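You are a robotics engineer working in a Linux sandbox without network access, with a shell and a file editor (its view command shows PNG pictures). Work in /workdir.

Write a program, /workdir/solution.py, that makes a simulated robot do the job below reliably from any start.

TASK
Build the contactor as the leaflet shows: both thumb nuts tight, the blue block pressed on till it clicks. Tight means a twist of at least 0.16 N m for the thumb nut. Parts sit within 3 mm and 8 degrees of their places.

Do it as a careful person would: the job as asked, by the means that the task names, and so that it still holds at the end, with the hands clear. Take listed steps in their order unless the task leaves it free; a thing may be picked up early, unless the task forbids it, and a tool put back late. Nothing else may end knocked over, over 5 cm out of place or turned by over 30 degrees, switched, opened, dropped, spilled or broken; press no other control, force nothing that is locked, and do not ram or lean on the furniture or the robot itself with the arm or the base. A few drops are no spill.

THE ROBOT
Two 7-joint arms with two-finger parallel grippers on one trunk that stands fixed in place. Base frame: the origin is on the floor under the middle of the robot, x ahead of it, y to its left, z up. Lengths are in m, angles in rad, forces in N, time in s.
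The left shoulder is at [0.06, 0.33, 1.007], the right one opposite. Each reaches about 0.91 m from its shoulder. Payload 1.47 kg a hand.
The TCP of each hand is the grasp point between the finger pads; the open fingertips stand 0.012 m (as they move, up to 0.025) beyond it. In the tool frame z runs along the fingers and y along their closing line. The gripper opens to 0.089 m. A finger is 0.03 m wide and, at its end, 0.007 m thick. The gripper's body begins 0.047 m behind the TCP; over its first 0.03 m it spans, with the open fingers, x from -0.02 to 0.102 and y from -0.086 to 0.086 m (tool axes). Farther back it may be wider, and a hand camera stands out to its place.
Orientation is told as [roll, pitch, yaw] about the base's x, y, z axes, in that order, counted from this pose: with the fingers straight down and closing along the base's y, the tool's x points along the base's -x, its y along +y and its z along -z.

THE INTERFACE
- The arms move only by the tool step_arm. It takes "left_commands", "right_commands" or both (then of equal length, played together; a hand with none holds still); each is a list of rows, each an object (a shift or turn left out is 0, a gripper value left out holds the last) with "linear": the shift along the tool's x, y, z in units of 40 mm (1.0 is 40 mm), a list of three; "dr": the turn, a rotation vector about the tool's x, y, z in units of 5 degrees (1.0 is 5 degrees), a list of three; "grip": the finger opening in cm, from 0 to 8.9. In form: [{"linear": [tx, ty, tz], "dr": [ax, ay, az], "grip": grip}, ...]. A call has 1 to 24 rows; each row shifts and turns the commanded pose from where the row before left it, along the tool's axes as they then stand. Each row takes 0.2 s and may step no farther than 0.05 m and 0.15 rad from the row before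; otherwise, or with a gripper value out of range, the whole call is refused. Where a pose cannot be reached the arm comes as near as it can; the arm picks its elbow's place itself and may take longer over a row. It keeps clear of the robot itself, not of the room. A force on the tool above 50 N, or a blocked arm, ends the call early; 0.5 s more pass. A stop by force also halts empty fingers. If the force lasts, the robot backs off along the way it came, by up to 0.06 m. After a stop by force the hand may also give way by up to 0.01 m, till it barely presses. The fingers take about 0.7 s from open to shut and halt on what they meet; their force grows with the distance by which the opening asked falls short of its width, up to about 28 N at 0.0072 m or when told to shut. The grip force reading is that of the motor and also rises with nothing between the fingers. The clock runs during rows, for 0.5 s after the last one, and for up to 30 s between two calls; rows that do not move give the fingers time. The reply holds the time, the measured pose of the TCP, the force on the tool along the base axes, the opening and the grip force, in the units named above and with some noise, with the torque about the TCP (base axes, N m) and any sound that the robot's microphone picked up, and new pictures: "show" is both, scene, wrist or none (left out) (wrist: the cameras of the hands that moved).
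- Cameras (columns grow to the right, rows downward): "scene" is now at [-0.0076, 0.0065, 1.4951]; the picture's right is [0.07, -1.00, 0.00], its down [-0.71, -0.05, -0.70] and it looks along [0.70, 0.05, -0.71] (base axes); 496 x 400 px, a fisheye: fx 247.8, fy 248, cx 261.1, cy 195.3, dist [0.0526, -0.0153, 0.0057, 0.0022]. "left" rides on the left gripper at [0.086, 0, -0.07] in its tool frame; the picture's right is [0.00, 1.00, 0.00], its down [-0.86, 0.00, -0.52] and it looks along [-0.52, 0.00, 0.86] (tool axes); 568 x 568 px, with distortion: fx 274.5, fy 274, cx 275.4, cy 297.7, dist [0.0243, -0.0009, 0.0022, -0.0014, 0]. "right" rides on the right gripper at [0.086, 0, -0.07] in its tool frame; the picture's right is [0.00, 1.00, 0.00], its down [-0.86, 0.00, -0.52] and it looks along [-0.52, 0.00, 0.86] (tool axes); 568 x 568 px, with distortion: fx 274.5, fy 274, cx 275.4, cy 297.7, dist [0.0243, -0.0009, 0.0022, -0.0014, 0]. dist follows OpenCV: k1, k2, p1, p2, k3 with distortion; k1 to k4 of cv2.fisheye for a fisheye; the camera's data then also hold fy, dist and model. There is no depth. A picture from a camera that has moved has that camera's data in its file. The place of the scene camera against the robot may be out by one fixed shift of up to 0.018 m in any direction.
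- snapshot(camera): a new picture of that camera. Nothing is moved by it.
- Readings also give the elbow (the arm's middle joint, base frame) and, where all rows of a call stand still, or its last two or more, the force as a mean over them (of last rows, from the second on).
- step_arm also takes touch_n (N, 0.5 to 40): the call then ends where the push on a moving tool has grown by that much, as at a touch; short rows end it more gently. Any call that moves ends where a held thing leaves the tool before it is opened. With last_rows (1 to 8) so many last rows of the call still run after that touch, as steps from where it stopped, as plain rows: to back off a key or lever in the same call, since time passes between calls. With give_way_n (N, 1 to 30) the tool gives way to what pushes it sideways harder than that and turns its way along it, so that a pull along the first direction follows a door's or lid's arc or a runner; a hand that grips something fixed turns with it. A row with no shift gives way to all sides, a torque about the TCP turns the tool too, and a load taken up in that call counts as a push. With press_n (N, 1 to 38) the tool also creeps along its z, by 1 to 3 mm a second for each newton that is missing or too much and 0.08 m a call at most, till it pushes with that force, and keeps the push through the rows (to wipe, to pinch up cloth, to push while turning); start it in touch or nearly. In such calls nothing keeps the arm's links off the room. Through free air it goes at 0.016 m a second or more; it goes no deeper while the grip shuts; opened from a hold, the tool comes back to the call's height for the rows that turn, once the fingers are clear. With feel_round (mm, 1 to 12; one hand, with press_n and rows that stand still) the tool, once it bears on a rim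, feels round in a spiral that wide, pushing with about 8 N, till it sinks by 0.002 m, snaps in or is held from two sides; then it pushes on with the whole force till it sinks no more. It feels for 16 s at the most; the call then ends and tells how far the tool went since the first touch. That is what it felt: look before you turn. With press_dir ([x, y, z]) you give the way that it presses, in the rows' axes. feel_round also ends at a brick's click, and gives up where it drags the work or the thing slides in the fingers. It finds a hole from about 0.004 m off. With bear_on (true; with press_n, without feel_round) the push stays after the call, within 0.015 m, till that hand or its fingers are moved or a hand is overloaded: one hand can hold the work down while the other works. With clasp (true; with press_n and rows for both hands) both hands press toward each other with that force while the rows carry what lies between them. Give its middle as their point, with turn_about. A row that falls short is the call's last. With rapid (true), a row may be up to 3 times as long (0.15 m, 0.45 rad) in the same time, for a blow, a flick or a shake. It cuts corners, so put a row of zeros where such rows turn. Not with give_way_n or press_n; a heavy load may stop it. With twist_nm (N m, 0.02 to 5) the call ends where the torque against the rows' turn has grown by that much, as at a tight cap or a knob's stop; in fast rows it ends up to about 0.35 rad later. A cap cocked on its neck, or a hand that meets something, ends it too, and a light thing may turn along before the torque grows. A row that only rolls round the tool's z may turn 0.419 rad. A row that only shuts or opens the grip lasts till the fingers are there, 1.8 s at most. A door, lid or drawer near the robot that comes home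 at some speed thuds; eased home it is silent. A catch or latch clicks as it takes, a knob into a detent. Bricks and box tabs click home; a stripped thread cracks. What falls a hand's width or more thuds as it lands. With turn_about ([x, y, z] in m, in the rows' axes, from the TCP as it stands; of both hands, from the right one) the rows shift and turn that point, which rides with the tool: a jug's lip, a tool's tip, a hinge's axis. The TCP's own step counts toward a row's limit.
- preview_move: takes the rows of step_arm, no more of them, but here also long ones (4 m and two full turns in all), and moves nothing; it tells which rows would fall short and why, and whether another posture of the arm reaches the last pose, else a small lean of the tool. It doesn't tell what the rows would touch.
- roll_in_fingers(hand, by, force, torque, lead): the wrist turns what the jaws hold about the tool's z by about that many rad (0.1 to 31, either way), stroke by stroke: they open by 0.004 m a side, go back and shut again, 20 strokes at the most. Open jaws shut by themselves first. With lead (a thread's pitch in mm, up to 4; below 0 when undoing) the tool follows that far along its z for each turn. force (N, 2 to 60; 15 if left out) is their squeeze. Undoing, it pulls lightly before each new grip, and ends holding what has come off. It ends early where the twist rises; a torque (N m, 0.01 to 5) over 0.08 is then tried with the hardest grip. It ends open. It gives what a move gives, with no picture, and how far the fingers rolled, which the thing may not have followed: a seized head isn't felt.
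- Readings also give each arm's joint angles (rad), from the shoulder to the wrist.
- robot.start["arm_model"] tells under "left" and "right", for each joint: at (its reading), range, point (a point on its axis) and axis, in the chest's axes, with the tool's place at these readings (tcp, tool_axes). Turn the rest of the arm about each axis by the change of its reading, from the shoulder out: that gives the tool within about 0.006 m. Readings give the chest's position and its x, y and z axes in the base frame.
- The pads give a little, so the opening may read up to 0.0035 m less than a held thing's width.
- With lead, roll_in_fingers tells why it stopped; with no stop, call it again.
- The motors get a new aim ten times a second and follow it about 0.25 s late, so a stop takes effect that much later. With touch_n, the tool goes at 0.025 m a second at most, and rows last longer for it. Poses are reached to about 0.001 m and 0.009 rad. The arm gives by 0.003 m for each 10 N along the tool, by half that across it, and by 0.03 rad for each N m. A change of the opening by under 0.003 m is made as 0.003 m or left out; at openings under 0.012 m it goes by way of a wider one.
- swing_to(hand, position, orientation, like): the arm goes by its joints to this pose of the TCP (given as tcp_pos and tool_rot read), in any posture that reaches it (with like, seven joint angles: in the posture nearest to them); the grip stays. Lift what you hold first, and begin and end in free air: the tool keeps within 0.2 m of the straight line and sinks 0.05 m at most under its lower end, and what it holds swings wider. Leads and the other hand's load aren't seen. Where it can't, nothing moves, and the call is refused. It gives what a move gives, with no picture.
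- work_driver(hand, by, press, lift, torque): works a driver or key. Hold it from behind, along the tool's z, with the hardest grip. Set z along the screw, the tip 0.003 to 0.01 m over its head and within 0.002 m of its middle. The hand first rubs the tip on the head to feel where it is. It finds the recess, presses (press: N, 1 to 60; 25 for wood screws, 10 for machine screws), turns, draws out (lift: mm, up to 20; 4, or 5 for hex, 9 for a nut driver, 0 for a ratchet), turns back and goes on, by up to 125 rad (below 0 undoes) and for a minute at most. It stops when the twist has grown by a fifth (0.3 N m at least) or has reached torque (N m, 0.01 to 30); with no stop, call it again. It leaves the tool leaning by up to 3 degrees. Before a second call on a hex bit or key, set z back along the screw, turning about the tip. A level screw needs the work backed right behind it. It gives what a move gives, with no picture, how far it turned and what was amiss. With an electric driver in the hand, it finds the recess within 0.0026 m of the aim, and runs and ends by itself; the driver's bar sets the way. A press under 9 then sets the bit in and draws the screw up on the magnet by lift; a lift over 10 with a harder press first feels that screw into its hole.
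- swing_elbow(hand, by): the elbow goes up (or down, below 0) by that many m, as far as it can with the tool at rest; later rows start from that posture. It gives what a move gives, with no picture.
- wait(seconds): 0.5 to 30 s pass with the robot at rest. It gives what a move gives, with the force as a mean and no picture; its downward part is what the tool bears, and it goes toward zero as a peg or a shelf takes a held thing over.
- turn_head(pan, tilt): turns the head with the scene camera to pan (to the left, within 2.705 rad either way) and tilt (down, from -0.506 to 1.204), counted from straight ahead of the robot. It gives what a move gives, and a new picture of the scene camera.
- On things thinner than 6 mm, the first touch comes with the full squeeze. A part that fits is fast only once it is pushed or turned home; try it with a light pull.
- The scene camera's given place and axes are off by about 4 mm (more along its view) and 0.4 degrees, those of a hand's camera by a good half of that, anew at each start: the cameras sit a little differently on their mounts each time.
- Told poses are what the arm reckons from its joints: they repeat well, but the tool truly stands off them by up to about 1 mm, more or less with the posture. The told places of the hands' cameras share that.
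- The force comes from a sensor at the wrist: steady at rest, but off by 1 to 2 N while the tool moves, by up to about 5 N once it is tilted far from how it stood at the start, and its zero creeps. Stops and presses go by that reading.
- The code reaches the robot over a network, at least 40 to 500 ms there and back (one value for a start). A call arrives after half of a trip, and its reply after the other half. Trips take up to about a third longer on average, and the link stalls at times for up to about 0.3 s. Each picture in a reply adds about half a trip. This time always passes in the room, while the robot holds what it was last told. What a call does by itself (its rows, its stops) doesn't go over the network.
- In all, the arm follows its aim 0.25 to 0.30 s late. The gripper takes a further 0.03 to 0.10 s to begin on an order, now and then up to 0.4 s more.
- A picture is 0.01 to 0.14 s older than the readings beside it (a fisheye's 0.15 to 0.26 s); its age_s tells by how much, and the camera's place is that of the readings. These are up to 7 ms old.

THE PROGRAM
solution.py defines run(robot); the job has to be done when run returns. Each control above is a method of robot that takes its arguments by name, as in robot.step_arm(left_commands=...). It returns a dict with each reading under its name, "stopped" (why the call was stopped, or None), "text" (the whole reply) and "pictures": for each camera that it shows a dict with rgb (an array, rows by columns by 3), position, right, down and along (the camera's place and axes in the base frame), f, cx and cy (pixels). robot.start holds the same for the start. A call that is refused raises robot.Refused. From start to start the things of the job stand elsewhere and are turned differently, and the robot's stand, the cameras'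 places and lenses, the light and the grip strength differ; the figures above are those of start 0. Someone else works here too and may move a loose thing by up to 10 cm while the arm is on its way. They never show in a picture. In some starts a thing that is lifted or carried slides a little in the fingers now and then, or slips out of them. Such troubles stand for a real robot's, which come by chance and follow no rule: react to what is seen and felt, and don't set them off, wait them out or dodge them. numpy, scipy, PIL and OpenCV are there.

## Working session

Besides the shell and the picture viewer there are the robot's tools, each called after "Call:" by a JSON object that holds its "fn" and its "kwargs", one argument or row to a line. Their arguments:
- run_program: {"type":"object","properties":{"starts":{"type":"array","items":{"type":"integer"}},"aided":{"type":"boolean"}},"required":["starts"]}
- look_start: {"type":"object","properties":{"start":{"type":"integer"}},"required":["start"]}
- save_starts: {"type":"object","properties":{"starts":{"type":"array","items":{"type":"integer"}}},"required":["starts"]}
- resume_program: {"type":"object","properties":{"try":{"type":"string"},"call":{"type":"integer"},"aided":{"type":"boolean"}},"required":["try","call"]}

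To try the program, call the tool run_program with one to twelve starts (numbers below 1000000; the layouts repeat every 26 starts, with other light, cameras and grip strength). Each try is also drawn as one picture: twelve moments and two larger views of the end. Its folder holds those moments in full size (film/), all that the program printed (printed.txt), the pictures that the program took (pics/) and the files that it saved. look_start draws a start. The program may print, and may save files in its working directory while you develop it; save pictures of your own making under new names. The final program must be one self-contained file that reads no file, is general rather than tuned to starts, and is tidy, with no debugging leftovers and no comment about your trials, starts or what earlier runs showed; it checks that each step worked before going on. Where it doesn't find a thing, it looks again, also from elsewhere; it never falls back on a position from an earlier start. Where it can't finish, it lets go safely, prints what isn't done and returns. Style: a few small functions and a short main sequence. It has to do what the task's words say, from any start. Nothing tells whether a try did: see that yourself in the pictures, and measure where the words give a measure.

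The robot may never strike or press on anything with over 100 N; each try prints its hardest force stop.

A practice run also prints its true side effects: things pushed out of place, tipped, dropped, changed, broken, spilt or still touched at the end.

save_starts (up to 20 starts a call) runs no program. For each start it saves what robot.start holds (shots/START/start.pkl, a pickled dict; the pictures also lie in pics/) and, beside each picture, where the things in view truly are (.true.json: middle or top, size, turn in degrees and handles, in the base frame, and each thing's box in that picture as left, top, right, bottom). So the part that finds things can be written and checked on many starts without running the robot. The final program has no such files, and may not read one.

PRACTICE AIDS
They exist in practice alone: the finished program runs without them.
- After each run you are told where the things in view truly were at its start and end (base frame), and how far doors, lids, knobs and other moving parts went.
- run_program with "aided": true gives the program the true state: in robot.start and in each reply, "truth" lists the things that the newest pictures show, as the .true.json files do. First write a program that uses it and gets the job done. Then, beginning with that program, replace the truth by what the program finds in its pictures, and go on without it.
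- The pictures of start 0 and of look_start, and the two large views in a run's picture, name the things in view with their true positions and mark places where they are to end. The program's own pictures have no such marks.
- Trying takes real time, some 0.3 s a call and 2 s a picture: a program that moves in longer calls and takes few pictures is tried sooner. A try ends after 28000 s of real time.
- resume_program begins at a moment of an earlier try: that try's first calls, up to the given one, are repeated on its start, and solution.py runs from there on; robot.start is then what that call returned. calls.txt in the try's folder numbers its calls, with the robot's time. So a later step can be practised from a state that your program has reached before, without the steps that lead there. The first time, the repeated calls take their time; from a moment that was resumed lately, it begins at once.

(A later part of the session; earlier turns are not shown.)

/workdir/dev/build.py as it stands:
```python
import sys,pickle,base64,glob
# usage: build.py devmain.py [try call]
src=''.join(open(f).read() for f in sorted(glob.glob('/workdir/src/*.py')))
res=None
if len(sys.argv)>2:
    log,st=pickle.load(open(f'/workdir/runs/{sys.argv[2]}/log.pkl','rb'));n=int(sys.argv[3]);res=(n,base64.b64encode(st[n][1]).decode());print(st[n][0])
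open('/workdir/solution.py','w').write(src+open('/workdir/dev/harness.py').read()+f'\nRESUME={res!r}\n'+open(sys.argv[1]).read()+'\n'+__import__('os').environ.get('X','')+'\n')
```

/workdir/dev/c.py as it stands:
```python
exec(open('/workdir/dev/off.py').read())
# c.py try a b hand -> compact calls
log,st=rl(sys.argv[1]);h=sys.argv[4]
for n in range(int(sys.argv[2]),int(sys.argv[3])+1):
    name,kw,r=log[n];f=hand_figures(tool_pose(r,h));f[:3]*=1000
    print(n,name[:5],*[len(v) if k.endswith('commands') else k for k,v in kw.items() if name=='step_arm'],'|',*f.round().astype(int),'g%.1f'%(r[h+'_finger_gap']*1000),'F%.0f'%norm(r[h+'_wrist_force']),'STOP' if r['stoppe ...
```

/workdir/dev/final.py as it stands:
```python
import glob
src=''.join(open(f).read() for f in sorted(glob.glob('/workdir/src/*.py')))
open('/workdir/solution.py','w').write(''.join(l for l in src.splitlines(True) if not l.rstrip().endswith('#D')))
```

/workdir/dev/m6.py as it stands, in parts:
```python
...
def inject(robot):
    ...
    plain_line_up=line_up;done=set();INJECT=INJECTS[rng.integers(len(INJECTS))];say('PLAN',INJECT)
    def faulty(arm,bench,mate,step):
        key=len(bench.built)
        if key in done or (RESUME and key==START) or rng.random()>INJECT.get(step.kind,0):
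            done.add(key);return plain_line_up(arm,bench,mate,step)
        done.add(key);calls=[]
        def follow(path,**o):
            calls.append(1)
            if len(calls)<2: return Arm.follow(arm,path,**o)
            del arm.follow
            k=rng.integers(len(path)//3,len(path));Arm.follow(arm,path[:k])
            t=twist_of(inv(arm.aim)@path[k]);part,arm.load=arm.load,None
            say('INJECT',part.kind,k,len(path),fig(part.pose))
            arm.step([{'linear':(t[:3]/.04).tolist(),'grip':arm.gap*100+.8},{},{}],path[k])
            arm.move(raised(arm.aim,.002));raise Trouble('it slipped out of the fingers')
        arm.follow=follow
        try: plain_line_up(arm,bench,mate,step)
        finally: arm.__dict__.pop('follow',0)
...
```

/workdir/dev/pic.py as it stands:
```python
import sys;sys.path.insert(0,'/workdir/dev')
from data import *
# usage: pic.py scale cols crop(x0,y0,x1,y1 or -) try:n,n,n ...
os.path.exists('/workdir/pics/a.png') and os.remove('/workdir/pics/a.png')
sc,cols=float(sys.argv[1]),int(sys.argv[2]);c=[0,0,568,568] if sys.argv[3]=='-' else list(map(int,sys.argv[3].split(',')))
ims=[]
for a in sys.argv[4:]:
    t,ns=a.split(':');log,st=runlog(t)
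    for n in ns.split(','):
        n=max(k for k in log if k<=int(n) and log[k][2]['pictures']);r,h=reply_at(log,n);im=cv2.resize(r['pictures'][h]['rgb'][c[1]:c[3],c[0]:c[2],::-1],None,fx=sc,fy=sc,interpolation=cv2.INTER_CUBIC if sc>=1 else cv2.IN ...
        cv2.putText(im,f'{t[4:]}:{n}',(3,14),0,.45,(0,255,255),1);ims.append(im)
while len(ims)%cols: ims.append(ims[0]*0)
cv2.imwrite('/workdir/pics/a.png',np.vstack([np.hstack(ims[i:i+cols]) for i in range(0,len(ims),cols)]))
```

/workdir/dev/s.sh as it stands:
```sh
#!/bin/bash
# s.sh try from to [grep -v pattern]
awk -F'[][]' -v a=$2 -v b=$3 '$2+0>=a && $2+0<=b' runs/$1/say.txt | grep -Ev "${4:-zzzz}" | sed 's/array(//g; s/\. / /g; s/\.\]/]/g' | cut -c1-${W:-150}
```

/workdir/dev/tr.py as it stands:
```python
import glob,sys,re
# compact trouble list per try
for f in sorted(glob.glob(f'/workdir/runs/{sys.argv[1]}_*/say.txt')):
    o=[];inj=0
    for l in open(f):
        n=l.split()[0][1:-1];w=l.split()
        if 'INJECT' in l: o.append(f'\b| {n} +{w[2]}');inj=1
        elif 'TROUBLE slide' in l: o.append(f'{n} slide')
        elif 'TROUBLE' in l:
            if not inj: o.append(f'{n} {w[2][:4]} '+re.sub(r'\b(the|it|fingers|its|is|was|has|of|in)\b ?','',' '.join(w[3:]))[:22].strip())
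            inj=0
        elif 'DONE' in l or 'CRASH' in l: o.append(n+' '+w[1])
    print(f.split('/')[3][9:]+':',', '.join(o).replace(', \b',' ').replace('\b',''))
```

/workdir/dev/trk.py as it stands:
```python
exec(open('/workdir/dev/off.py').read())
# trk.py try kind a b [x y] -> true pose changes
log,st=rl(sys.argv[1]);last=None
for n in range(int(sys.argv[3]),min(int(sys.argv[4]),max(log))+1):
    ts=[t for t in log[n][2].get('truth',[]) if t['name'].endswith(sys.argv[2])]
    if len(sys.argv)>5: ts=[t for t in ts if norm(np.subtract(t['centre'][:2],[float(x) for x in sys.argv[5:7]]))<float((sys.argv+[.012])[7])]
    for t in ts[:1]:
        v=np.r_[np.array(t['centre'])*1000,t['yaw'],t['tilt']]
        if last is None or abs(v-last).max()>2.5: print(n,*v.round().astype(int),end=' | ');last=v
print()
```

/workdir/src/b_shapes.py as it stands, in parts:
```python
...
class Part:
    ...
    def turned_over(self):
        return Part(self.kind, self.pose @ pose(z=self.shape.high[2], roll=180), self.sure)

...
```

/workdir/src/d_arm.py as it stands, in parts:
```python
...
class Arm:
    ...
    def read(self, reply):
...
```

```bash
cd /workdir; python - <<'E'
s=open('dev/m6.py').read()
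s=s.replace("    def faulty(arm","    if INJECT.get('flip') and not RESUME:\n        p=[p for p in WORLD[2].loose if p.kind=='nut'][0];p.pose=p.turned_over().pose\n    def faulty(arm")
s=s.replace("k=rng.integers(len(path)//3,len(path))","k=rng.integers(int(len(path)*INJECT.get('late',.33)),len(path))")
open('dev/m6.py','w').write(s)
E
X="INJECTS=[dict(cover=1,flip=1,late=.6),dict(housing=1,flip=1,late=.6),dict(core=1,spring=.5,carrier=1,terminal=.3,nut=1,block=1)]" python dev/build.py dev/m6.py; python -c "import solution"
```

```text
(no output)
```

Call:
{"fn": "run_program", "kwargs": {
  "starts": [220,221,222,223,224,225,226,227,228,229,230,231],
  "aided": true
}}

```text
start 220: the program ran to its end; ended at 4009 s after 1882 calls; force stops 0; side effects: none; picture: runs/030_start220/film.png
truly, at the start (base frame, m): contactor base middle [0.758, -0.004, 0.804], turned -104.0 degrees; buffer pad middle [0.623, 0.189, 0.752], turned -80.0 degrees; magnet core middle [0.697, 0.203, 0.766], turned -80.0 degrees; contactor coil middle [0.614, 0.32, 0.76], turned -80.0 degrees; return spring middle [0.694, 0.36, 0.77], turned -80.0 degrees; armature carrier middle [0.774, 0.252, 0.774], turned -80.0 degrees; contactor housing middle [0.847, 0.326, 0.788], turned -80.0 degrees; copper terminal middle [0.556, -0.214, 0.754], turned 95.0 degrees; copper terminal middle [0.64, -0.206, 0.754], turned -85.0 degrees; contact bridge middle [0.711, -0.2, 0.752], turned -85.0 degrees; copper terminal middle [0.56, -0.264, 0.754], turned 95.0 degrees; copper terminal middle [0.644, -0.256, 0.754], turned -85.0 degrees; contact bridge middle [0.716, -0.25, 0.752], turned -85.0 degrees; copper terminal middle [0.564, -0.313, 0.754], turned 95.0 degrees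; copper terminal middle [0.649, -0.306, 0.754], turned -85.0 degrees; contact bridge middle [0.72, -0.3, 0.752], turned -85.0 degrees
truly, at the end (base frame, m): contactor base middle [0.611, 0.008, 0.804], turned -91.0 degrees; contactor housing middle [0.61, 0.008, 0.786], turned -91.0 degrees; arc cover middle [0.61, 0.008, 0.839], turned -91.0 degrees; thumb nut middle [0.604, -0.27, 0.76], turned 177.0 degrees; auxiliary block middle [0.733, -0.389, 0.764], turned -85.0 degrees; kitting board middle [0.696, -0.312, 0.744], turned -85.0 degrees; kitting board middle [0.734, 0.276, 0.751], turned -80.0 degrees
[1882] CRASH Trouble('it was not found')

start 221: the program ran to its end; ended at 1167 s after 457 calls; force stops 0; side effects: none; picture: runs/030_start221/film.png
truly, at the start (base frame, m): contactor base middle [0.783, -0.001, 0.804], turned -85.0 degrees; buffer pad middle [0.6, 0.203, 0.752], turned -96.0 degrees; magnet core middle [0.674, 0.195, 0.766], turned -96.0 degrees; contactor coil middle [0.629, 0.331, 0.76], turned -96.0 degrees; return spring middle [0.716, 0.346, 0.77], turned -96.0 degrees; return spring middle [0.71, 0.297, 0.77], turned -96.0 degrees; armature carrier middle [0.762, 0.22, 0.774], turned -96.0 degrees; contactor housing middle [0.853, 0.271, 0.788], turned -96.0 degrees; copper terminal middle [0.607, -0.192, 0.754], turned 85.0 degrees; copper terminal middle [0.692, -0.199, 0.754], turned -95.0 degrees; contact bridge middle [0.763, -0.205, 0.752], turned -95.0 degrees; copper terminal middle [0.603, -0.242, 0.754], turned 85.0 degrees; copper terminal middle [0.688, -0.249, 0.754], turned -95.0 degrees; contact bridge middle [0.759, -0.255, 0.752], turned -95.0 degrees; copper terminal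 middle [0.599, -0.292, 0.754], turned 85.0 degrees; copper terminal middle [0.683, -0.299, 0.754], turned -95.0 degrees
truly, at the end (base frame, m): contactor base middle [0.614, 0.009, 0.804], turned -90.0 degrees; buffer pad middle [0.615, 0.01, 0.75], turned -90.0 degrees; contactor coil middle [0.615, 0.009, 0.777], turned -90.0 degrees; return spring middle [0.614, -0.053, 0.776], turned -99.0 degrees; armature carrier middle [0.614, 0.008, 0.82], turned -90.0 degrees; contactor housing middle [0.857, 0.092, 0.776], turned -66.0 degrees; copper terminal middle [0.607, -0.192, 0.754], turned 85.0 degrees; copper terminal middle [0.692, -0.199, 0.754], turned -95.0 degrees; contact bridge middle [0.763, -0.205, 0.752], turned -95.0 degrees; copper terminal middle [0.603, -0.242, 0.754], turned 85.0 degrees; copper terminal middle [0.688, -0.249, 0.754], turned -95.0 degrees; contact bridge middle [0.759, -0.255, 0.752], turned -95.0 degrees; copper terminal middle [0.599, -0.292, 0.754], turned 85.0 degrees; copper terminal middle [0.683, -0.299, 0.754], turned -95.0 degrees; contact bridge middle [0.755, -0.305, 0.752], turned -95.0 degrees; arc cover middle [0.849, -0.323, 0.769], turned -95.0 degrees
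[457] CRASH Trouble('the fingers did not close on it')

start 222: the program ran to its end; ended at 3968 s after 1679 calls; force stops 0; side effects: none; picture: runs/030_start222/film.png
truly, at the start (base frame, m): contactor base middle [0.703, 0.008, 0.804], turned -68.0 degrees; buffer pad middle [0.619, 0.225, 0.752], turned -92.0 degrees; magnet core middle [0.694, 0.223, 0.766], turned -92.0 degrees; contactor coil middle [0.638, 0.355, 0.76], turned -92.0 degrees; return spring middle [0.722, 0.327, 0.77], turned -92.0 degrees; armature carrier middle [0.78, 0.255, 0.774], turned -92.0 degrees; contactor housing middle [0.867, 0.312, 0.788], turned -92.0 degrees; copper terminal middle [0.605, -0.146, 0.754], turned 83.0 degrees; copper terminal middle [0.689, -0.156, 0.754], turned -97.0 degrees; contact bridge middle [0.76, -0.166, 0.752], turned -97.0 degrees; copper terminal middle [0.599, -0.195, 0.754], turned 83.0 degrees; copper terminal middle [0.683, -0.206, 0.754], turned -97.0 degrees; contact bridge middle [0.754, -0.215, 0.752], turned -97.0 degrees; copper terminal middle [0.593, -0.245, 0.754], turned 83.0 degrees; copper terminal middle [0.676, -0.256, 0.754], turned -97.0 degrees; contact bridge middle [0.748, -0.265, 0.752], turned -97.0 degrees
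truly, at the end (base frame, m): contactor base middle [0.617, 0.013, 0.804], turned -89.0 degrees; contactor housing middle [0.618, 0.014, 0.786], turned -89.0 degrees; arc cover middle [0.617, 0.013, 0.839], turned 91.0 degrees; thumb nut middle [0.618, -0.049, 0.861], turned 81.0 degrees; auxiliary block middle [0.617, 0.013, 0.87], turned -89.0 degrees; kitting board middle [0.721, -0.272, 0.744], turned -97.0 degrees; kitting board middle [0.746, 0.286, 0.751], turned -92.0 degrees
[1679] DONE

start 223: the program ran to its end; ended at 705 s after 320 calls; force stops 0; side effects: none; picture: runs/030_start223/film.png
truly, at the start (base frame, m): contactor base middle [0.742, 0.017, 0.804], turned -102.0 degrees; buffer pad middle [0.59, 0.233, 0.752], turned -97.0 degrees; magnet core middle [0.664, 0.224, 0.766], turned -97.0 degrees; contactor coil middle [0.62, 0.361, 0.76], turned -97.0 degrees; return spring middle [0.701, 0.326, 0.77], turned -97.0 degrees; armature carrier middle [0.753, 0.249, 0.774], turned -97.0 degrees; contactor housing middle [0.844, 0.298, 0.788], turned -97.0 degrees; copper terminal middle [0.567, -0.171, 0.754], turned 89.0 degrees; copper terminal middle [0.652, -0.173, 0.754], turned -91.0 degrees; contact bridge middle [0.724, -0.174, 0.752], turned -91.0 degrees; copper terminal middle [0.567, -0.221, 0.754], turned 89.0 degrees; copper terminal middle [0.651, -0.223, 0.754], turned -91.0 degrees; contact bridge middle [0.723, -0.224, 0.752], turned -91.0 degrees; copper terminal middle [0.566, -0.271, 0.754], turned 89.0 degrees; copper terminal middle [0.65, -0.273, 0.754], turned -91.0 degrees; contact bridge middle [0.722, -0.274, 0.752], turned -91.0 degrees
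truly, at the end (base frame, m): contactor base middle [0.614, 0.009, 0.804], turned -90.0 degrees; contactor coil middle [0.614, 0.009, 0.777], turned -90.0 degrees; return spring middle [0.613, -0.054, 0.776], turned -128.0 degrees; armature carrier middle [0.615, 0.008, 0.82], turned -90.0 degrees; contactor housing middle [0.627, 0.043, 0.837], turned -75.0 degrees; copper terminal middle [0.567, -0.171, 0.754], turned 89.0 degrees; copper terminal middle [0.652, -0.173, 0.754], turned -91.0 degrees; contact bridge middle [0.724, -0.174, 0.752], turned -91.0 degrees; copper terminal middle [0.567, -0.221, 0.754], turned 89.0 degrees; copper terminal middle [0.651, -0.223, 0.754], turned -91.0 degrees; contact bridge middle [0.723, -0.224, 0.752], turned -91.0 degrees; copper terminal middle [0.566, -0.271, 0.754], turned 89.0 degrees; copper terminal middle [0.65, -0.273, 0.754], turned -91.0 degrees; contact bridge middle [0.722, -0.274, 0.752], turned -91.0 degrees; arc cover middle [0.817, -0.286, 0.769], turned -91.0 degrees; thumb nut middle [0.636, -0.333, 0.755], turned -91.0 degrees
[320] CRASH Trouble('the contactor was not found')

start 224: the program ran to its end; ended at 4553 s after 1573 calls; force stops 0; side effects: none; picture: runs/030_start224/film.png
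truly, at the start (base frame, m): contactor base middle [0.744, 0.0, 0.804], turned -58.0 degrees; buffer pad middle [0.594, 0.19, 0.752], turned -83.0 degrees; magnet core middle [0.668, 0.199, 0.766], turned -83.0 degrees; contactor coil middle [0.592, 0.32, 0.76], turned -83.0 degrees; return spring middle [0.673, 0.356, 0.77], turned -83.0 degrees; armature carrier middle [0.748, 0.245, 0.774], turned -83.0 degrees; contactor housing middle [0.824, 0.315, 0.788], turned -83.0 degrees; copper terminal middle [0.6, -0.182, 0.754], turned 82.0 degrees; copper terminal middle [0.684, -0.194, 0.754], turned -98.0 degrees; contact bridge middle [0.755, -0.205, 0.752], turned -98.0 degrees; copper terminal middle [0.593, -0.231, 0.754], turned 82.0 degrees; copper terminal middle [0.676, -0.243, 0.754], turned -98.0 degrees; contact bridge middle [0.747, -0.254, 0.752], turned -98.0 degrees; copper terminal middle [0.585, -0.28, 0.754], turned 82.0 degrees; copper terminal middle [0.669, -0.293, 0.754], turned -98.0 degrees; contact bridge middle [0.74, -0.303, 0.752], turned -98.0 degrees
truly, at the end (base frame, m): contactor base middle [0.616, 0.007, 0.804], turned -90.0 degrees; contactor housing middle [0.616, 0.008, 0.786], turned -90.0 degrees; copper terminal middle [0.64, 0.042, 0.824], turned -90.0 degrees; copper terminal middle [0.64, 0.008, 0.824], turned -90.0 degrees; copper terminal middle [0.64, -0.026, 0.824], turned -90.0 degrees; arc cover middle [0.616, 0.007, 0.839], turned -91.0 degrees; thumb nut middle [0.615, -0.055, 0.861], turned 140.0 degrees; thumb nut middle [0.616, 0.069, 0.861], turned -111.0 degrees; auxiliary block middle [0.616, 0.007, 0.87], turned -91.0 degrees; kitting board middle [0.714, -0.31, 0.744], turned -98.0 degrees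; kitting board middle [0.709, 0.27, 0.751], turned -83.0 degrees
[1573] DONE

start 225: the program ran to its end; ended at 3096 s after 1295 calls; force stops 0; side effects: none; picture: runs/030_start225/film.png
truly, at the start (base frame, m): contactor base middle [0.768, -0.003, 0.804], turned -98.0 degrees; buffer pad middle [0.608, 0.228, 0.752], turned -97.0 degrees; magnet core middle [0.683, 0.218, 0.766], turned -97.0 degrees; contactor coil middle [0.64, 0.355, 0.76], turned -97.0 degrees; return spring middle [0.721, 0.319, 0.77], turned -97.0 degrees; armature carrier middle [0.771, 0.242, 0.774], turned -97.0 degrees; contactor housing middle [0.863, 0.29, 0.788], turned -97.0 degrees; copper terminal middle [0.621, -0.164, 0.754], turned 74.0 degrees; copper terminal middle [0.703, -0.187, 0.754], turned -106.0 degrees; contact bridge middle [0.772, -0.207, 0.752], turned -106.0 degrees; copper terminal middle [0.608, -0.212, 0.754], turned 74.0 degrees; copper terminal middle [0.689, -0.235, 0.754], turned -106.0 degrees; contact bridge middle [0.758, -0.255, 0.752], turned -106.0 degrees; copper terminal middle [0.594, -0.26, 0.754], turned 74.0 degrees; copper terminal middle [0.675, -0.283, 0.754], turned -106.0 degrees; contact bridge middle [0.744, -0.303, 0.752], turned -106.0 degrees
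truly, at the end (base frame, m): contactor base middle [0.62, 0.009, 0.804], turned -91.0 degrees; armature carrier middle [0.62, 0.009, 0.82], turned -91.0 degrees; contactor housing middle [0.62, 0.009, 0.786], turned -91.0 degrees; copper terminal middle [0.596, 0.044, 0.824], turned 89.0 degrees; copper terminal middle [0.645, 0.043, 0.824], turned -91.0 degrees; copper terminal middle [0.595, 0.01, 0.824], turned 89.0 degrees; arc cover middle [0.62, 0.01, 0.839], turned -91.0 degrees; thumb nut middle [0.621, 0.071, 0.861], turned -112.0 degrees; thumb nut middle [0.618, -0.053, 0.861], turned -140.0 degrees; auxiliary block middle [0.62, 0.01, 0.87], turned 89.0 degrees; kitting board middle [0.717, -0.306, 0.744], turned -106.0 degrees; kitting board middle [0.741, 0.276, 0.751], turned -97.0 degrees
[1295] DONE

start 226: the program ran to its end; ended at 897 s after 480 calls; force stops 0; side effects: none; picture: runs/030_start226/film.png
truly, at the start (base frame, m): contactor base middle [0.79, 0.004, 0.804], turned -66.0 degrees; buffer pad middle [0.623, 0.216, 0.752], turned -75.0 degrees; magnet core middle [0.695, 0.235, 0.766], turned -75.0 degrees; contactor coil middle [0.604, 0.346, 0.76], turned -75.0 degrees; return spring middle [0.68, 0.392, 0.77], turned -75.0 degrees; armature carrier middle [0.769, 0.291, 0.774], turned -75.0 degrees; contactor housing middle [0.836, 0.37, 0.788], turned -75.0 degrees; copper terminal middle [0.562, -0.215, 0.754], turned 92.0 degrees; copper terminal middle [0.646, -0.213, 0.754], turned -88.0 degrees; contact bridge middle [0.718, -0.211, 0.752], turned -88.0 degrees; copper terminal middle [0.563, -0.265, 0.754], turned 92.0 degrees; copper terminal middle [0.648, -0.263, 0.754], turned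 -88.0 degrees; contact bridge middle [0.719, -0.261, 0.752], turned -88.0 degrees; copper terminal middle [0.564, -0.315, 0.754], turned 92.0 degrees; copper terminal middle [0.649, -0.313, 0.754], turned -88.0 degrees; contact bridge middle [0.721, -0.311, 0.752], turned -88.0 degrees
truly, at the end (base frame, m): contactor base middle [0.613, -0.008, 0.804], turned -92.0 degrees; contactor coil middle [0.614, -0.008, 0.777], turned -92.0 degrees; return spring middle [0.613, -0.07, 0.776], turned -83.0 degrees; return spring middle [0.614, 0.053, 0.776], turned -65.0 degrees; armature carrier middle [0.613, -0.009, 0.82], turned -92.0 degrees; contactor housing middle [0.65, 0.269, 0.788], turned -90.0 degrees; copper terminal middle [0.562, -0.215, 0.754], turned 92.0 degrees; copper terminal middle [0.646, -0.213, 0.754], turned -88.0 degrees; contact bridge middle [0.718, -0.211, 0.752], turned -88.0 degrees; copper terminal middle [0.563, -0.265, 0.754], turned 92.0 degrees; copper terminal middle [0.648, -0.263, 0.754], turned -88.0 degrees; contact bridge middle [0.719, -0.261, 0.752], turned -88.0 degrees; copper terminal middle [0.564, -0.315, 0.754], turned 92.0 degrees; copper terminal middle [0.649, -0.313, 0.754], turned -88.0 degrees; contact bridge middle [0.721, -0.311, 0.752], turned -88.0 degrees; arc cover middle [0.816, -0.318, 0.769], turned -88.0 degrees
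[480] CRASH Trouble('the contactor was not found')

start 227: the program ran to its end; ended at 956 s after 394 calls; force stops 0; side effects: none; picture: runs/030_start227/film.png
truly, at the start (base frame, m): contactor base middle [0.751, -0.003, 0.804], turned -90.0 degrees; buffer pad middle [0.608, 0.18, 0.752], turned -76.0 degrees; magnet core middle [0.681, 0.198, 0.766], turned -76.0 degrees; contactor coil middle [0.591, 0.31, 0.76], turned -76.0 degrees; return spring middle [0.668, 0.354, 0.77], turned -76.0 degrees; armature carrier middle [0.755, 0.252, 0.774], turned -76.0 degrees; contactor housing middle [0.823, 0.33, 0.788], turned -76.0 degrees; copper terminal middle [0.562, -0.177, 0.754], turned 97.0 degrees; copper terminal middle [0.646, -0.167, 0.754], turned -83.0 degrees; contact bridge middle [0.717, -0.158, 0.752], turned -83.0 degrees; copper terminal middle [0.568, -0.227, 0.754], turned 97.0 degrees; copper terminal middle [0.652, -0.217, 0.754], turned -83.0 degrees; contact bridge middle [0.723, -0.208, 0.752], turned -83.0 degrees; copper terminal middle [0.574, -0.276, 0.754], turned 97.0 degrees; copper terminal middle [0.658, -0.266, 0.754], turned -83.0 degrees; contact bridge middle [0.729, -0.258, 0.752], turned -83.0 degrees
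truly, at the end (base frame, m): contactor base middle [0.615, 0.009, 0.804], turned -90.0 degrees; contactor coil middle [0.615, 0.01, 0.777], turned -90.0 degrees; return spring middle [0.616, -0.054, 0.776], turned -58.0 degrees; armature carrier middle [0.615, 0.009, 0.82], turned -90.0 degrees; contactor housing middle [0.894, 0.088, 0.78], turned -70.0 degrees; copper terminal middle [0.562, -0.177, 0.754], turned 97.0 degrees; copper terminal middle [0.646, -0.167, 0.754], turned -83.0 degrees; contact bridge middle [0.717, -0.158, 0.752], turned -83.0 degrees; copper terminal middle [0.568, -0.227, 0.754], turned 97.0 degrees; copper terminal middle [0.652, -0.217, 0.754], turned -83.0 degrees; contact bridge middle [0.723, -0.208, 0.752], turned -83.0 degrees; copper terminal middle [0.574, -0.276, 0.754], turned 97.0 degrees; copper terminal middle [0.658, -0.266, 0.754], turned -83.0 degrees; contact bridge middle [0.729, -0.258, 0.752], turned -83.0 degrees; arc cover middle [0.824, -0.256, 0.769], turned -83.0 degrees; thumb nut middle [0.652, -0.327, 0.755], turned -83.0 degrees
[394] CRASH Trouble('the fingers cannot get at it')

start 228: the program ran to its end; ended at 1624 s after 751 calls; force stops 0; side effects: none; picture: runs/030_start228/film.png
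truly, at the start (base frame, m): contactor base middle [0.794, 0.02, 0.804], turned -97.0 degrees; buffer pad middle [0.593, 0.241, 0.752], turned -99.0 degrees; magnet core middle [0.667, 0.229, 0.766], turned -99.0 degrees; contactor coil middle [0.628, 0.367, 0.76], turned -99.0 degrees; armature carrier middle [0.756, 0.251, 0.774], turned -99.0 degrees; contactor housing middle [0.85, 0.297, 0.788], turned -99.0 degrees; copper terminal middle [0.585, -0.16, 0.754], turned 92.0 degrees; copper terminal middle [0.67, -0.156, 0.754], turned -88.0 degrees; contact bridge middle [0.742, -0.154, 0.752], turned -88.0 degrees; copper terminal middle [0.587, -0.21, 0.754], turned 92.0 degrees; copper terminal middle [0.672, -0.206, 0.754], turned -88.0 degrees; contact bridge middle [0.744, -0.204, 0.752], turned -88.0 degrees; copper terminal middle [0.589, -0.26, 0.754], turned 92.0 degrees; copper terminal middle [0.674, -0.256, 0.754], turned -88.0 degrees; contact bridge middle [0.746, -0.254, 0.752], turned -88.0 degrees; arc cover middle [0.841, -0.26, 0.769], turned -88.0 degrees
truly, at the end (base frame, m): 
[751] CRASH Trouble('the fingers cannot get at it')

start 229: the program ran to its end; ended at 2706 s after 1562 calls; force stops 0; side effects: none; picture: runs/030_start229/film.png
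truly, at the start (base frame, m): contactor base middle [0.746, 0.015, 0.804], turned -113.0 degrees; buffer pad middle [0.619, 0.211, 0.752], turned -78.0 degrees; magnet core middle [0.693, 0.227, 0.766], turned -78.0 degrees; contactor coil middle [0.606, 0.342, 0.76], turned -78.0 degrees; return spring middle [0.684, 0.384, 0.77], turned -78.0 degrees; armature carrier middle [0.768, 0.28, 0.774], turned -78.0 degrees; contactor housing middle [0.838, 0.356, 0.788], turned -78.0 degrees; copper terminal middle [0.586, -0.207, 0.754], turned 95.0 degrees; copper terminal middle [0.67, -0.2, 0.754], turned -85.0 degrees; contact bridge middle [0.742, -0.194, 0.752], turned -85.0 degrees; copper terminal middle [0.59, -0.257, 0.754], turned 95.0 degrees; copper terminal middle [0.674, -0.25, 0.754], turned -85.0 degrees; contact bridge middle [0.746, -0.244, 0.752], turned -85.0 degrees; copper terminal middle [0.594, -0.307, 0.754], turned 95.0 degrees; copper terminal middle [0.679, -0.3, 0.754], turned -85.0 degrees; contact bridge middle [0.75, -0.294, 0.752], turned -85.0 degrees
truly, at the end (base frame, m): contactor base middle [0.616, 0.007, 0.804], turned -90.0 degrees; contactor housing middle [0.616, 0.007, 0.786], turned -91.0 degrees; arc cover middle [0.638, -0.036, 0.848], turned -106.0 degrees; thumb nut middle [0.67, -0.361, 0.755], turned -85.0 degrees; thumb nut middle [0.675, -0.421, 0.755], turned -85.0 degrees; auxiliary block middle [0.763, -0.383, 0.764], turned -85.0 degrees; kitting board middle [0.726, -0.306, 0.744], turned -85.0 degrees; kitting board middle [0.728, 0.301, 0.751], turned -78.0 degrees
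[1562] CRASH Trouble('it was not found')

start 230: the program ran to its end; ended at 1497 s after 765 calls; force stops 0; side effects: none; picture: runs/030_start230/film.png
truly, at the start (base frame, m): contactor base middle [0.714, -0.028, 0.804], turned -89.0 degrees; buffer pad middle [0.601, 0.21, 0.752], turned -85.0 degrees; magnet core middle [0.676, 0.217, 0.766], turned -85.0 degrees; contactor coil middle [0.604, 0.341, 0.76], turned -85.0 degrees; return spring middle [0.686, 0.374, 0.77], turned -85.0 degrees; armature carrier middle [0.757, 0.26, 0.774], turned -85.0 degrees; contactor housing middle [0.836, 0.328, 0.788], turned -85.0 degrees; copper terminal middle [0.59, -0.199, 0.754], turned 85.0 degrees; copper terminal middle [0.674, -0.207, 0.754], turned -95.0 degrees; contact bridge middle [0.746, -0.214, 0.752], turned -95.0 degrees; copper terminal middle [0.585, -0.249, 0.754], turned 85.0 degrees; copper terminal middle [0.67, -0.257, 0.754], turned -95.0 degrees; contact bridge middle [0.741, -0.263, 0.752], turned -95.0 degrees; copper terminal middle [0.581, -0.298, 0.754], turned 85.0 degrees; copper terminal middle [0.665, -0.306, 0.754], turned -95.0 degrees; contact bridge middle [0.736, -0.313, 0.752], turned -95.0 degrees
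truly, at the end (base frame, m): contactor base middle [0.563, 0.009, 0.804], turned -91.0 degrees; armature carrier middle [0.563, 0.009, 0.82], turned -91.0 degrees; contactor housing middle [0.562, 0.009, 0.786], turned -91.0 degrees; copper terminal middle [0.538, 0.044, 0.824], turned 89.0 degrees; copper terminal middle [0.587, 0.042, 0.824], turned -91.0 degrees; copper terminal middle [0.537, 0.01, 0.824], turned 89.0 degrees; arc cover middle [0.875, -0.047, 0.761], turned -104.0 degrees; thumb nut middle [0.646, -0.365, 0.755], turned -95.0 degrees; thumb nut middle [0.64, -0.425, 0.755], turned -95.0 degrees; auxiliary block middle [0.733, -0.403, 0.764], turned -95.0 degrees; kitting board middle [0.71, -0.321, 0.744], turned -95.0 degrees; kitting board middle [0.719, 0.287, 0.751], turned -85.0 degrees
[765] CRASH Trouble('the fingers cannot get at it')

start 231: the program ran to its end; ended at 933 s after 414 calls; force stops 0; side effects: none; picture: runs/030_start231/film.png
truly, at the start (base frame, m): contactor base middle [0.786, 0.0, 0.804], turned -81.0 degrees; buffer pad middle [0.582, 0.183, 0.752], turned -92.0 degrees; magnet core middle [0.657, 0.18, 0.766], turned -92.0 degrees; contactor coil middle [0.601, 0.312, 0.76], turned -92.0 degrees; return spring middle [0.685, 0.284, 0.77], turned -92.0 degrees; armature carrier middle [0.743, 0.212, 0.774], turned -92.0 degrees; contactor housing middle [0.83, 0.269, 0.788], turned -92.0 degrees; copper terminal middle [0.592, -0.153, 0.754], turned 82.0 degrees; copper terminal middle [0.676, -0.164, 0.754], turned -98.0 degrees; contact bridge middle [0.747, -0.174, 0.752], turned -98.0 degrees; copper terminal middle [0.585, -0.202, 0.754], turned 82.0 degrees; copper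 terminal middle [0.669, -0.214, 0.754], turned -98.0 degrees; contact bridge middle [0.74, -0.224, 0.752], turned -98.0 degrees; copper terminal middle [0.579, -0.252, 0.754], turned 82.0 degrees; copper terminal middle [0.662, -0.263, 0.754], turned -98.0 degrees; contact bridge middle [0.733, -0.273, 0.752], turned -98.0 degrees
truly, at the end (base frame, m): contactor base middle [0.616, 0.008, 0.804], turned -90.0 degrees; magnet core middle [0.617, 0.009, 0.772], turned -90.0 degrees; contactor coil middle [0.616, 0.008, 0.777], turned -91.0 degrees; return spring middle [0.615, -0.054, 0.776], turned -94.0 degrees; return spring middle [0.617, 0.071, 0.776], turned -95.0 degrees; armature carrier middle [0.616, 0.009, 0.82], turned -90.0 degrees; contactor housing middle [0.751, 0.058, 0.774], turned -104.0 degrees; copper terminal middle [0.592, -0.153, 0.754], turned 82.0 degrees; copper terminal middle [0.676, -0.164, 0.754], turned -98.0 degrees; contact bridge middle [0.747, -0.174, 0.752], turned -98.0 degrees; copper terminal middle [0.585, -0.202, 0.754], turned 82.0 degrees; copper terminal middle [0.669, -0.214, 0.754], turned -98.0 degrees; contact bridge middle [0.74, -0.224, 0.752], turned -98.0 degrees; copper terminal middle [0.579, -0.252, 0.754], turned 82.0 degrees; copper terminal middle [0.662, -0.263, 0.754], turned -98.0 degrees; contact bridge middle [0.733, -0.273, 0.752], turned -98.0 degrees
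[414] CRASH Trouble('the fingers cannot get at it')
```

```bash
cd /workdir; python dev/final.py; python dev/tr.py 030; grep PLAN runs/030_*/say.txt | cut -c10-60
```

```text
220: | 113 +core | 278 +spring | 481 +spring | 565 +carrier | 755 +terminal | 1096 +nut | 1279 +nut, 1357 slide, 1369 nut did not close on, 1544 nut did not come tight, 1664 nut not found, 1772 nut not found, 1880 nut not found, 1882 CRASH
221: | 280 +housing, 338 hous did not close on, 367 hous did not close on, 396 hous did not close on, 425 hous did not close on, 454 hous did not close on, 457 CRASH
222: 116 slide | 787 +cover, 1217 nut did not come tight, 1255 nut did not come tight, 1293 nut did not come tight, 1442 nut did not close on, 1679 DONE
223: | 276 +housing, 286 hous contactor not found, 294 hous contactor not found, 302 hous contactor not found, 310 hous contactor not found, 318 hous contactor not found, 320 CRASH
224: | 113 +core | 232 +spring | 349 +carrier | 525 +terminal, 606 slide | 683 +terminal | 922 +nut, 949 nut no longer where, 977 nut did not close on, 1040 nut did not come tight | 1201 +nut, 1336 nut did not come tight, 1339 nut arm does not reach the, 1341 nut arm does not reach the, 1379 nut did not come tight | 1507 +block, 1573 DONE
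225: | 119 +core, 267 coil no longer where | 359 +spring | 419 +carrier | 676 +terminal | 781 +terminal | 996 +nut | 1075 +nut | 1189 +block, 1274 slide, 1295 DONE
226: 293 slide, 432 hous does not go down onto, 446 hous contactor not found, 454 hous contactor not found, 462 hous contactor not found, 470 hous contactor not found, 478 hous contactor not found, 480 CRASH
227: | 276 +housing, 320 hous cannot get at, 338 hous cannot get at, 356 hous cannot get at, 374 hous cannot get at, 392 hous cannot get at, 394 CRASH
228: | 607 +cover, 643 cove did not close on, 694 cove did not close on, 713 cove cannot get at, 731 cove cannot get at, 749 cove cannot get at, 751 CRASH
229: 73 () does not stand where p, 245 spri slipped out, 412 carr turned, 821 brid does not go down onto, 884 brid slipped out, 916 brid slipped out | 1018 +cover, 1128 cove not found, 1236 cove not found, 1344 cove not found, 1452 cove not found, 1560 cove not found, 1562 CRASH
230: | 621 +cover, 668 cove did not close on, 709 cove cannot get at, 727 cove cannot get at, 745 cove cannot get at, 763 cove cannot get at, 765 CRASH
231: 230 slide | 273 +housing, 308 hous did not close on, 336 hous did not close on, 364 hous did not close on, 393 hous did not close on, 412 hous cannot get at, 414 CRASH
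start220/say.txt:[48] PLAN {'core': 1, 'spring': 0.
start221/say.txt:[48] PLAN {'housing': 1, 'flip': 1
start222/say.txt:[48] PLAN {'cover': 1, 'flip': 1, 
start223/say.txt:[48] PLAN {'housing': 1, 'flip': 1
start224/say.txt:[48] PLAN {'core': 1, 'spring': 0.
start225/say.txt:[48] PLAN {'core': 1, 'spring': 0.
start226/say.txt:[48] PLAN {'cover': 1, 'flip': 1, 
start227/say.txt:[48] PLAN {'housing': 1, 'flip': 1
start228/say.txt:[48] PLAN {'cover': 1, 'flip': 1, 
start229/say.txt:[48] PLAN {'cover': 1, 'flip': 1, 
start230/say.txt:[48] PLAN {'cover': 1, 'flip': 1, 
start231/say.txt:[48] PLAN {'housing': 1, 'flip': 1
```

```bash
cd /workdir; W=135 dev/s.sh 030_start226 270 320; dev/s.sh 030_start226 420 448 peck; python dev/trk.py 030_start226 housing 280 440;python dev/trk.py 030_start226 base 280 440; python dev/pic.py 0.55 4 - 030_start226:290,293,310,430,442,444,446
```

```text
[272] gripped 0.0048 0.005 [14.7 19.88 0.11]
[274] carry 6 17 0.0
[282] locate housing [755 310 748 0 0 -105.2] by [0 0 0 0] [0.89] [0.92] T[-0 -0 0.5] 0 0
[285] locate housing [755 310 748.4 0 0 -105.2] by [0 0 0.4 0 ] [0.88 0.88] [0.91] T[-0 0 0.1] 0 0
[288] gripped 0.0579 0.058 [74.69 -0 0 ]
[290] carry 28 32 0.0
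[293] slid [0.1 0 -12.9 -0.4 0.3 0 ] [0.31 0.37 0.16 0.25 0.34 0.57 0.93 0.55] 0.0579 T[-0.2 -0.2 -12.3] -0 1
[293] TROUBLE slide
[293] locate base [615.6 12 741 0 0 -89.8] by [-3.4 1.1 0 -0.1] [0.12] [0.11 0.12 0.03 0.08 0.03] T[-2.6 -18 -0.5] -2 0
[296] slid [0.1 -0.1 0 0 0 0 ] [1.08 1.08 0.58 0.41 0.38 0.27 0.19 0.12] 0.0579 T[0.1 0.3 -0.2] -0 1
[296] locate base [615.6 11.8 741 0 0 -89.9] by [-3.2 1.1 0 -0.1] [0.14 0.13] [0.1 0.14 0.03 0.06 0.01] T[-2.6 -18.8 -0.5] -2 0
[298] peck 0 [0 1.3 117.4 -0.2 -0.1 0.3]
[301] peck 1 [0.2 0.2 117.3 -0.6 0.5 0.2]
[304] peck 2 [0.1 0.4 119.6 -0.6 0.5 -0.2]
[306] slid [-0.2 0 0 0 0 -0.1] [1.07 1.07 0.65 0.42 0.37 0.24 0.18 0.17] 0.0579 T[-0.6 0.2 -0.3] -0 1
[310] peck 3 [0.3 1.5 61.3 0.2 -0.3 -0.2]
[313] peck 1 [-0.1 0.6 61.7 -0.3 0.1 0.3]
[316] peck 2 [-0.2 0.7 61.9 -0.3 0.2 -0.2]
[318] slid [-0.2 0 -0.3 -0.1 0 0 ] [1.08 1.08 0.75 0.41 0.37 0.23 0.18 0.19] 0.0579 T[-0.4 0.6 -0.1] -0 0
[320] peck 3 [-0.8 1 61.7 0.1 0.2 -0.2]
[432] TROUBLE housing it does not go down onto its seat
[432] ===== trouble t 800.1
[433] carry 20 37 0.0
[446] locate base [614.6 10.3 741 0 0 -91.5] by [-1.7 0.1 0 -1.7] [0.52 0.54 0.38] [0.51 0.49 0.47 0.25 0.28] T[-1.6 -18.3 -0.5] -1 0
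[446] TROUBLE housing the contactor was not found
[446] ===== trouble t 836.8
280 755 310 788 -105 0 | 291 649 80 906 -94 1 | 292 615 9 906 -90 1 | 294 615 9 900 -90 1 | 295 616 9 904 -90 1 | 302 614 8 907 -90 1 | 308 615 8 884 -90 0 | 309 615 9 860 -90 0 | 310 615 9 848 -90 0 | 315 615 9 851 -90 0 | 316 615 9 848 -90 0 | 322 614 9 851 -89 0 | 323 614 9 848 -89 0 | 340 615 8 851 -89 0 | 341 614 8 848 -89 0 | 343 615 10 851 -90 1 | 344 615 10 847 -90 1 | 345 615 10 850 -90 1 | 347 614 9 847 -90 1 | 353 614 10 850 -89 0 | 372 614 9 847 -89 1 | 379 613 9 850 -90 0 | 388 613 8 847 -90 1 | 391 616 9 847 -89 1 | 393 613 10 849 -90 1 | 399 616 10 850 -89 0 | 402 613 9 850 -90 0 | 409 614 10 847 -89 1 | 420 613 10 850 -90 1 | 425 616 9 848 -90 0 | 427 612 9 850 -90 0 | 430 616 8 849 -90 1 | 433 616 8 861 -90 1 | 434 649 270 921 -90 1 | 435 649 270 874 -90 1 | 436 650 269 825 -90 1 | 437 651 269 788 -90 0 | 
280 614 9 804 -90 0 | 292 613 -6 804 -92 0 | 
```

View /workdir/pics/a.png

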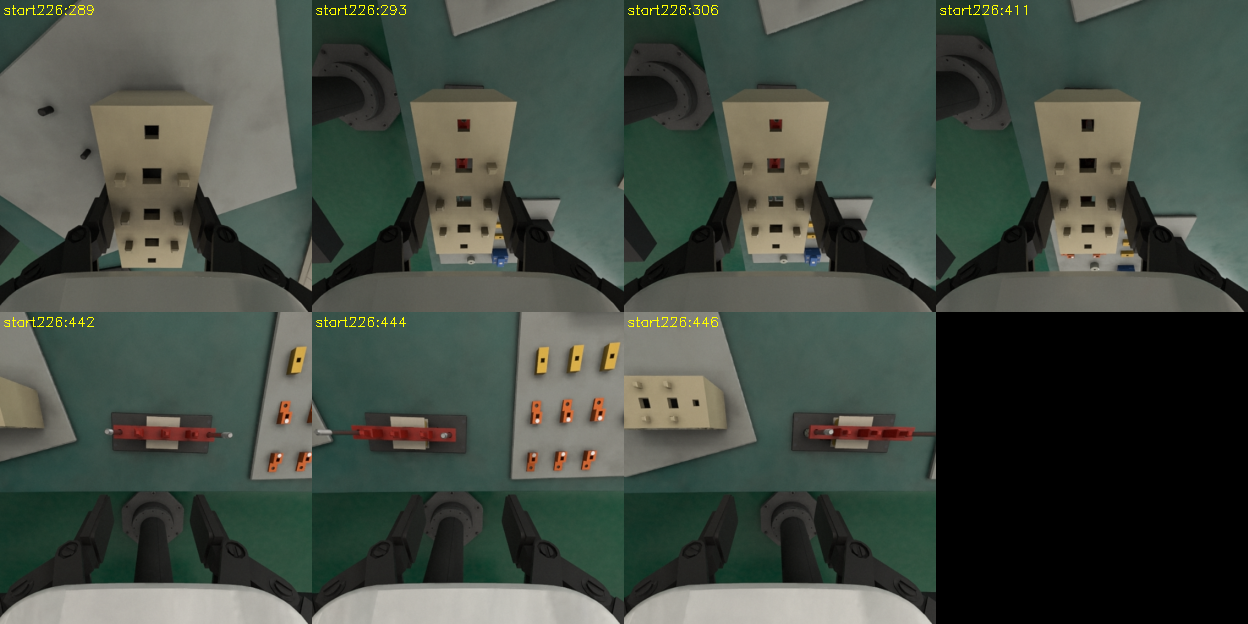

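```bash
cd /workdir; W=125 dev/s.sh 030_start222 1195 1460 "peck|roll|locate (cover|base)|slid|carry|0 None" | head -60; python dev/c.py 030_start222 1214 1219 right | cut -c1-220; echo;  W=125 dev/s.sh 030_start224 1330 1345 "peck|roll|locate (cover|base)|slid|0 None"; python dev/c.py 030_start224 1335 1343 right | cut -c1-220
```

```text
[1217] TROUBLE nut it did not come tight
[1217] ===== trouble t 2531.3
[1230] locate nut [617.2 -50.3 855.3 0 0 -89 ] by [0.5 -0.9 -0.4 0.3] [0.83 0.9 ] [0.88 0.38 0.87 0.7 0.85] T[-1.2 -1.7 -1.3]
[1230] seated True 0.88 [0.5 -0.9 0.6 0 0 0.3]
[1255] TROUBLE nut it did not come tight
[1255] ===== trouble t 2833.7
[1268] locate nut [618.2 -48.8 855.9 0 0 -89.4] by [-0.1 -0.1 0.8 -0.2] [0.84 0.81] [0.86 0.82 0.85 0.78 0.83] T[-1.2 -1.3 -1
[1268] seated True 0.87 [-0.1 -0.1 0.8 0 0 -0.2]
[1293] TROUBLE nut it did not come tight
[1293] ===== trouble t 3141.3
[1311] locate nut [619.5 -48.1 855.4 0 0 -88.9] by [0.6 1.3 0.3 0.3] [0.43 0.41] [0.45 0.13 0.19 0.41 0.29] T[-4.5 122.1 -1.4
[1311] seated False 0.27 [0 0 0 0 0 0]
[1317] search nut [0.62 -0.17] 0.62 [619.3 -168.6 748.3 0 0 -9.2] T[-1.2 -1.4 -0.3] 0 180
[1317] via [651.2 -203.1 770 90 0 -9.2] [80.85 55 0 ] [80.85 -35 -0 ]
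[1320] locate nut [619.1 -168.3 762.3 -180 0 -9.2] by [-0.2 -0.3 0 0 ] [1] [1.03] T[-1.1 -1.7 -0.3] 0 180
[1323] locate nut [619 -168.5 764 180 0 -9.5] by [-0.1 0.2 -1.7 0.4] [1 0.95] [1.01] T[-1 -1.5 -2 ] -0 180
[1326] gripped 0.0239 0.0227 [80.31 55.18 0.4 ]
[1340] search nut [0.65 -0.21] 0.25 [654.1 -210.5 747.9 0 0 -46.4] T[-2.1 -1.5 5.1] 0 90
[1346] search nut [0.6 -0.24] 0.4 [652.5 -203 760 99.3 90 0 ] T[0.6 -2.1 0 ] 0 90
[1352] search nut [0.65 -0.21] 0.3 [653.9 -210.5 747.5 0 0 -62.7] T[-1.9 -1.5 5.5] -0 90
[1364] search nut [0.6 -0.06] 0.33 [647.7 -215.1 761.7 -81.4 90 0 ] T[3.2 -3.8 -1.7] -0 90
[1370] search nut [0.65 -0.21] 0.3 [658 -215.5 754.9 -134.8 90 0 ] T[-1 -1.5 5.1] -0 90
[1390] search nut [0.6 0.06] 0.19 [576.7 -107.5 768.1 9.1 90 0 ] T[31.4 182.6 92.9] -0 0
[1432] via [633.2 -243.2 759.4 -90 60 -165.2] [44.76 -0 0 ] [14.76 -0 0 ]
[1435] locate nut [648.7 -205.6 754.9 -90 60 -137 ] by [-0.2 0.3 0.4 0 ] [0.58] [0.61 0.56 0.5 0.52 0.56] T[-1.5 -1.3 5.1] 0 
[1438] locate nut [648.9 -206.2 754 -90 60 -136.5] by [0.9 0.2 0.6 0 ] [0.58 0.42] [0.53 0.39 0.43 0.46 0.49] T[-1.7 -0.7 5.9
[1442] gripped 0.0269 0.014 [42.78 -0.11 0 ]
[1442] TROUBLE nut the fingers did not close on it
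[1442] ===== trouble t 3434.3
[1455] locate nut [620.2 -48 861.6 0 0 -89.3] by [0.4 2 1.6 -0.2] [0.2 0.39] [0.31 0.05 0.23 0.31 0.28] T[-5.2 122 -7.6] 0 0
[1455] seated False 0.25 [0 0 5 0 0 0]
1214 step_ 21 | 616 -51 887 1 0 0 g35.7 F2   
1215 step_ 1 touch_n | 616 -51 886 1 0 0 g35.7 F2   
1216 step_ 2 | 618 -51 887 1 0 0 g23.9 F1   
1217 step_ 17 touch_n | 617 -52 887 1 0 0 g23.9 F2 STOP  
1218 step_ 2 | 617 -50 887 1 0 0 g31.5 F2   
1219 step_ 2 | 617 -51 964 1 0 0 g31.5 F2   

[1336] TROUBLE nut it did not come tight
[1336] ===== trouble t 3653.1
[1339] TROUBLE nut the arm does not reach there
[1339] ===== trouble t 3656.9
[1341] TROUBLE nut the arm does not reach there
[1341] ===== trouble t 3659.1
1335 step_ 2 | 520 -360 1010 0 15 0 g31.6 F1   
1336 step_ 17 touch_n | 520 -360 1010 0 15 0 g31.6 F1 STOP  
1337 step_ 2 | 520 -360 1010 0 15 0 g31.6 F1   
1338 step_ 2 | 520 -360 1010 0 15 0 g31.6 F1  ['and out of reach, approached as far as the a'] 
1339 step_ 2 | 520 -360 1010 0 15 0 g31.6 F1  ['and out of reach, approached as far as the a'] 
1340 step_ 2 | 520 -360 1010 0 15 0 g31.6 F1  ['and out of reach, approached as far as the a'] 
1341 step_ 2 | 520 -360 1010 0 15 0 g31.6 F1  ['and out of reach, approached as far as the a'] 
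1342 step_ 2 | 520 -360 1010 0 15 0 g31.6 F1  ['and out of reach, approached as far as the a'] 
1343 step_ 2 | 520 -360 1010 0 15 0 g31.6 F1  ['and out of reach, approached as far as the a'] 
```

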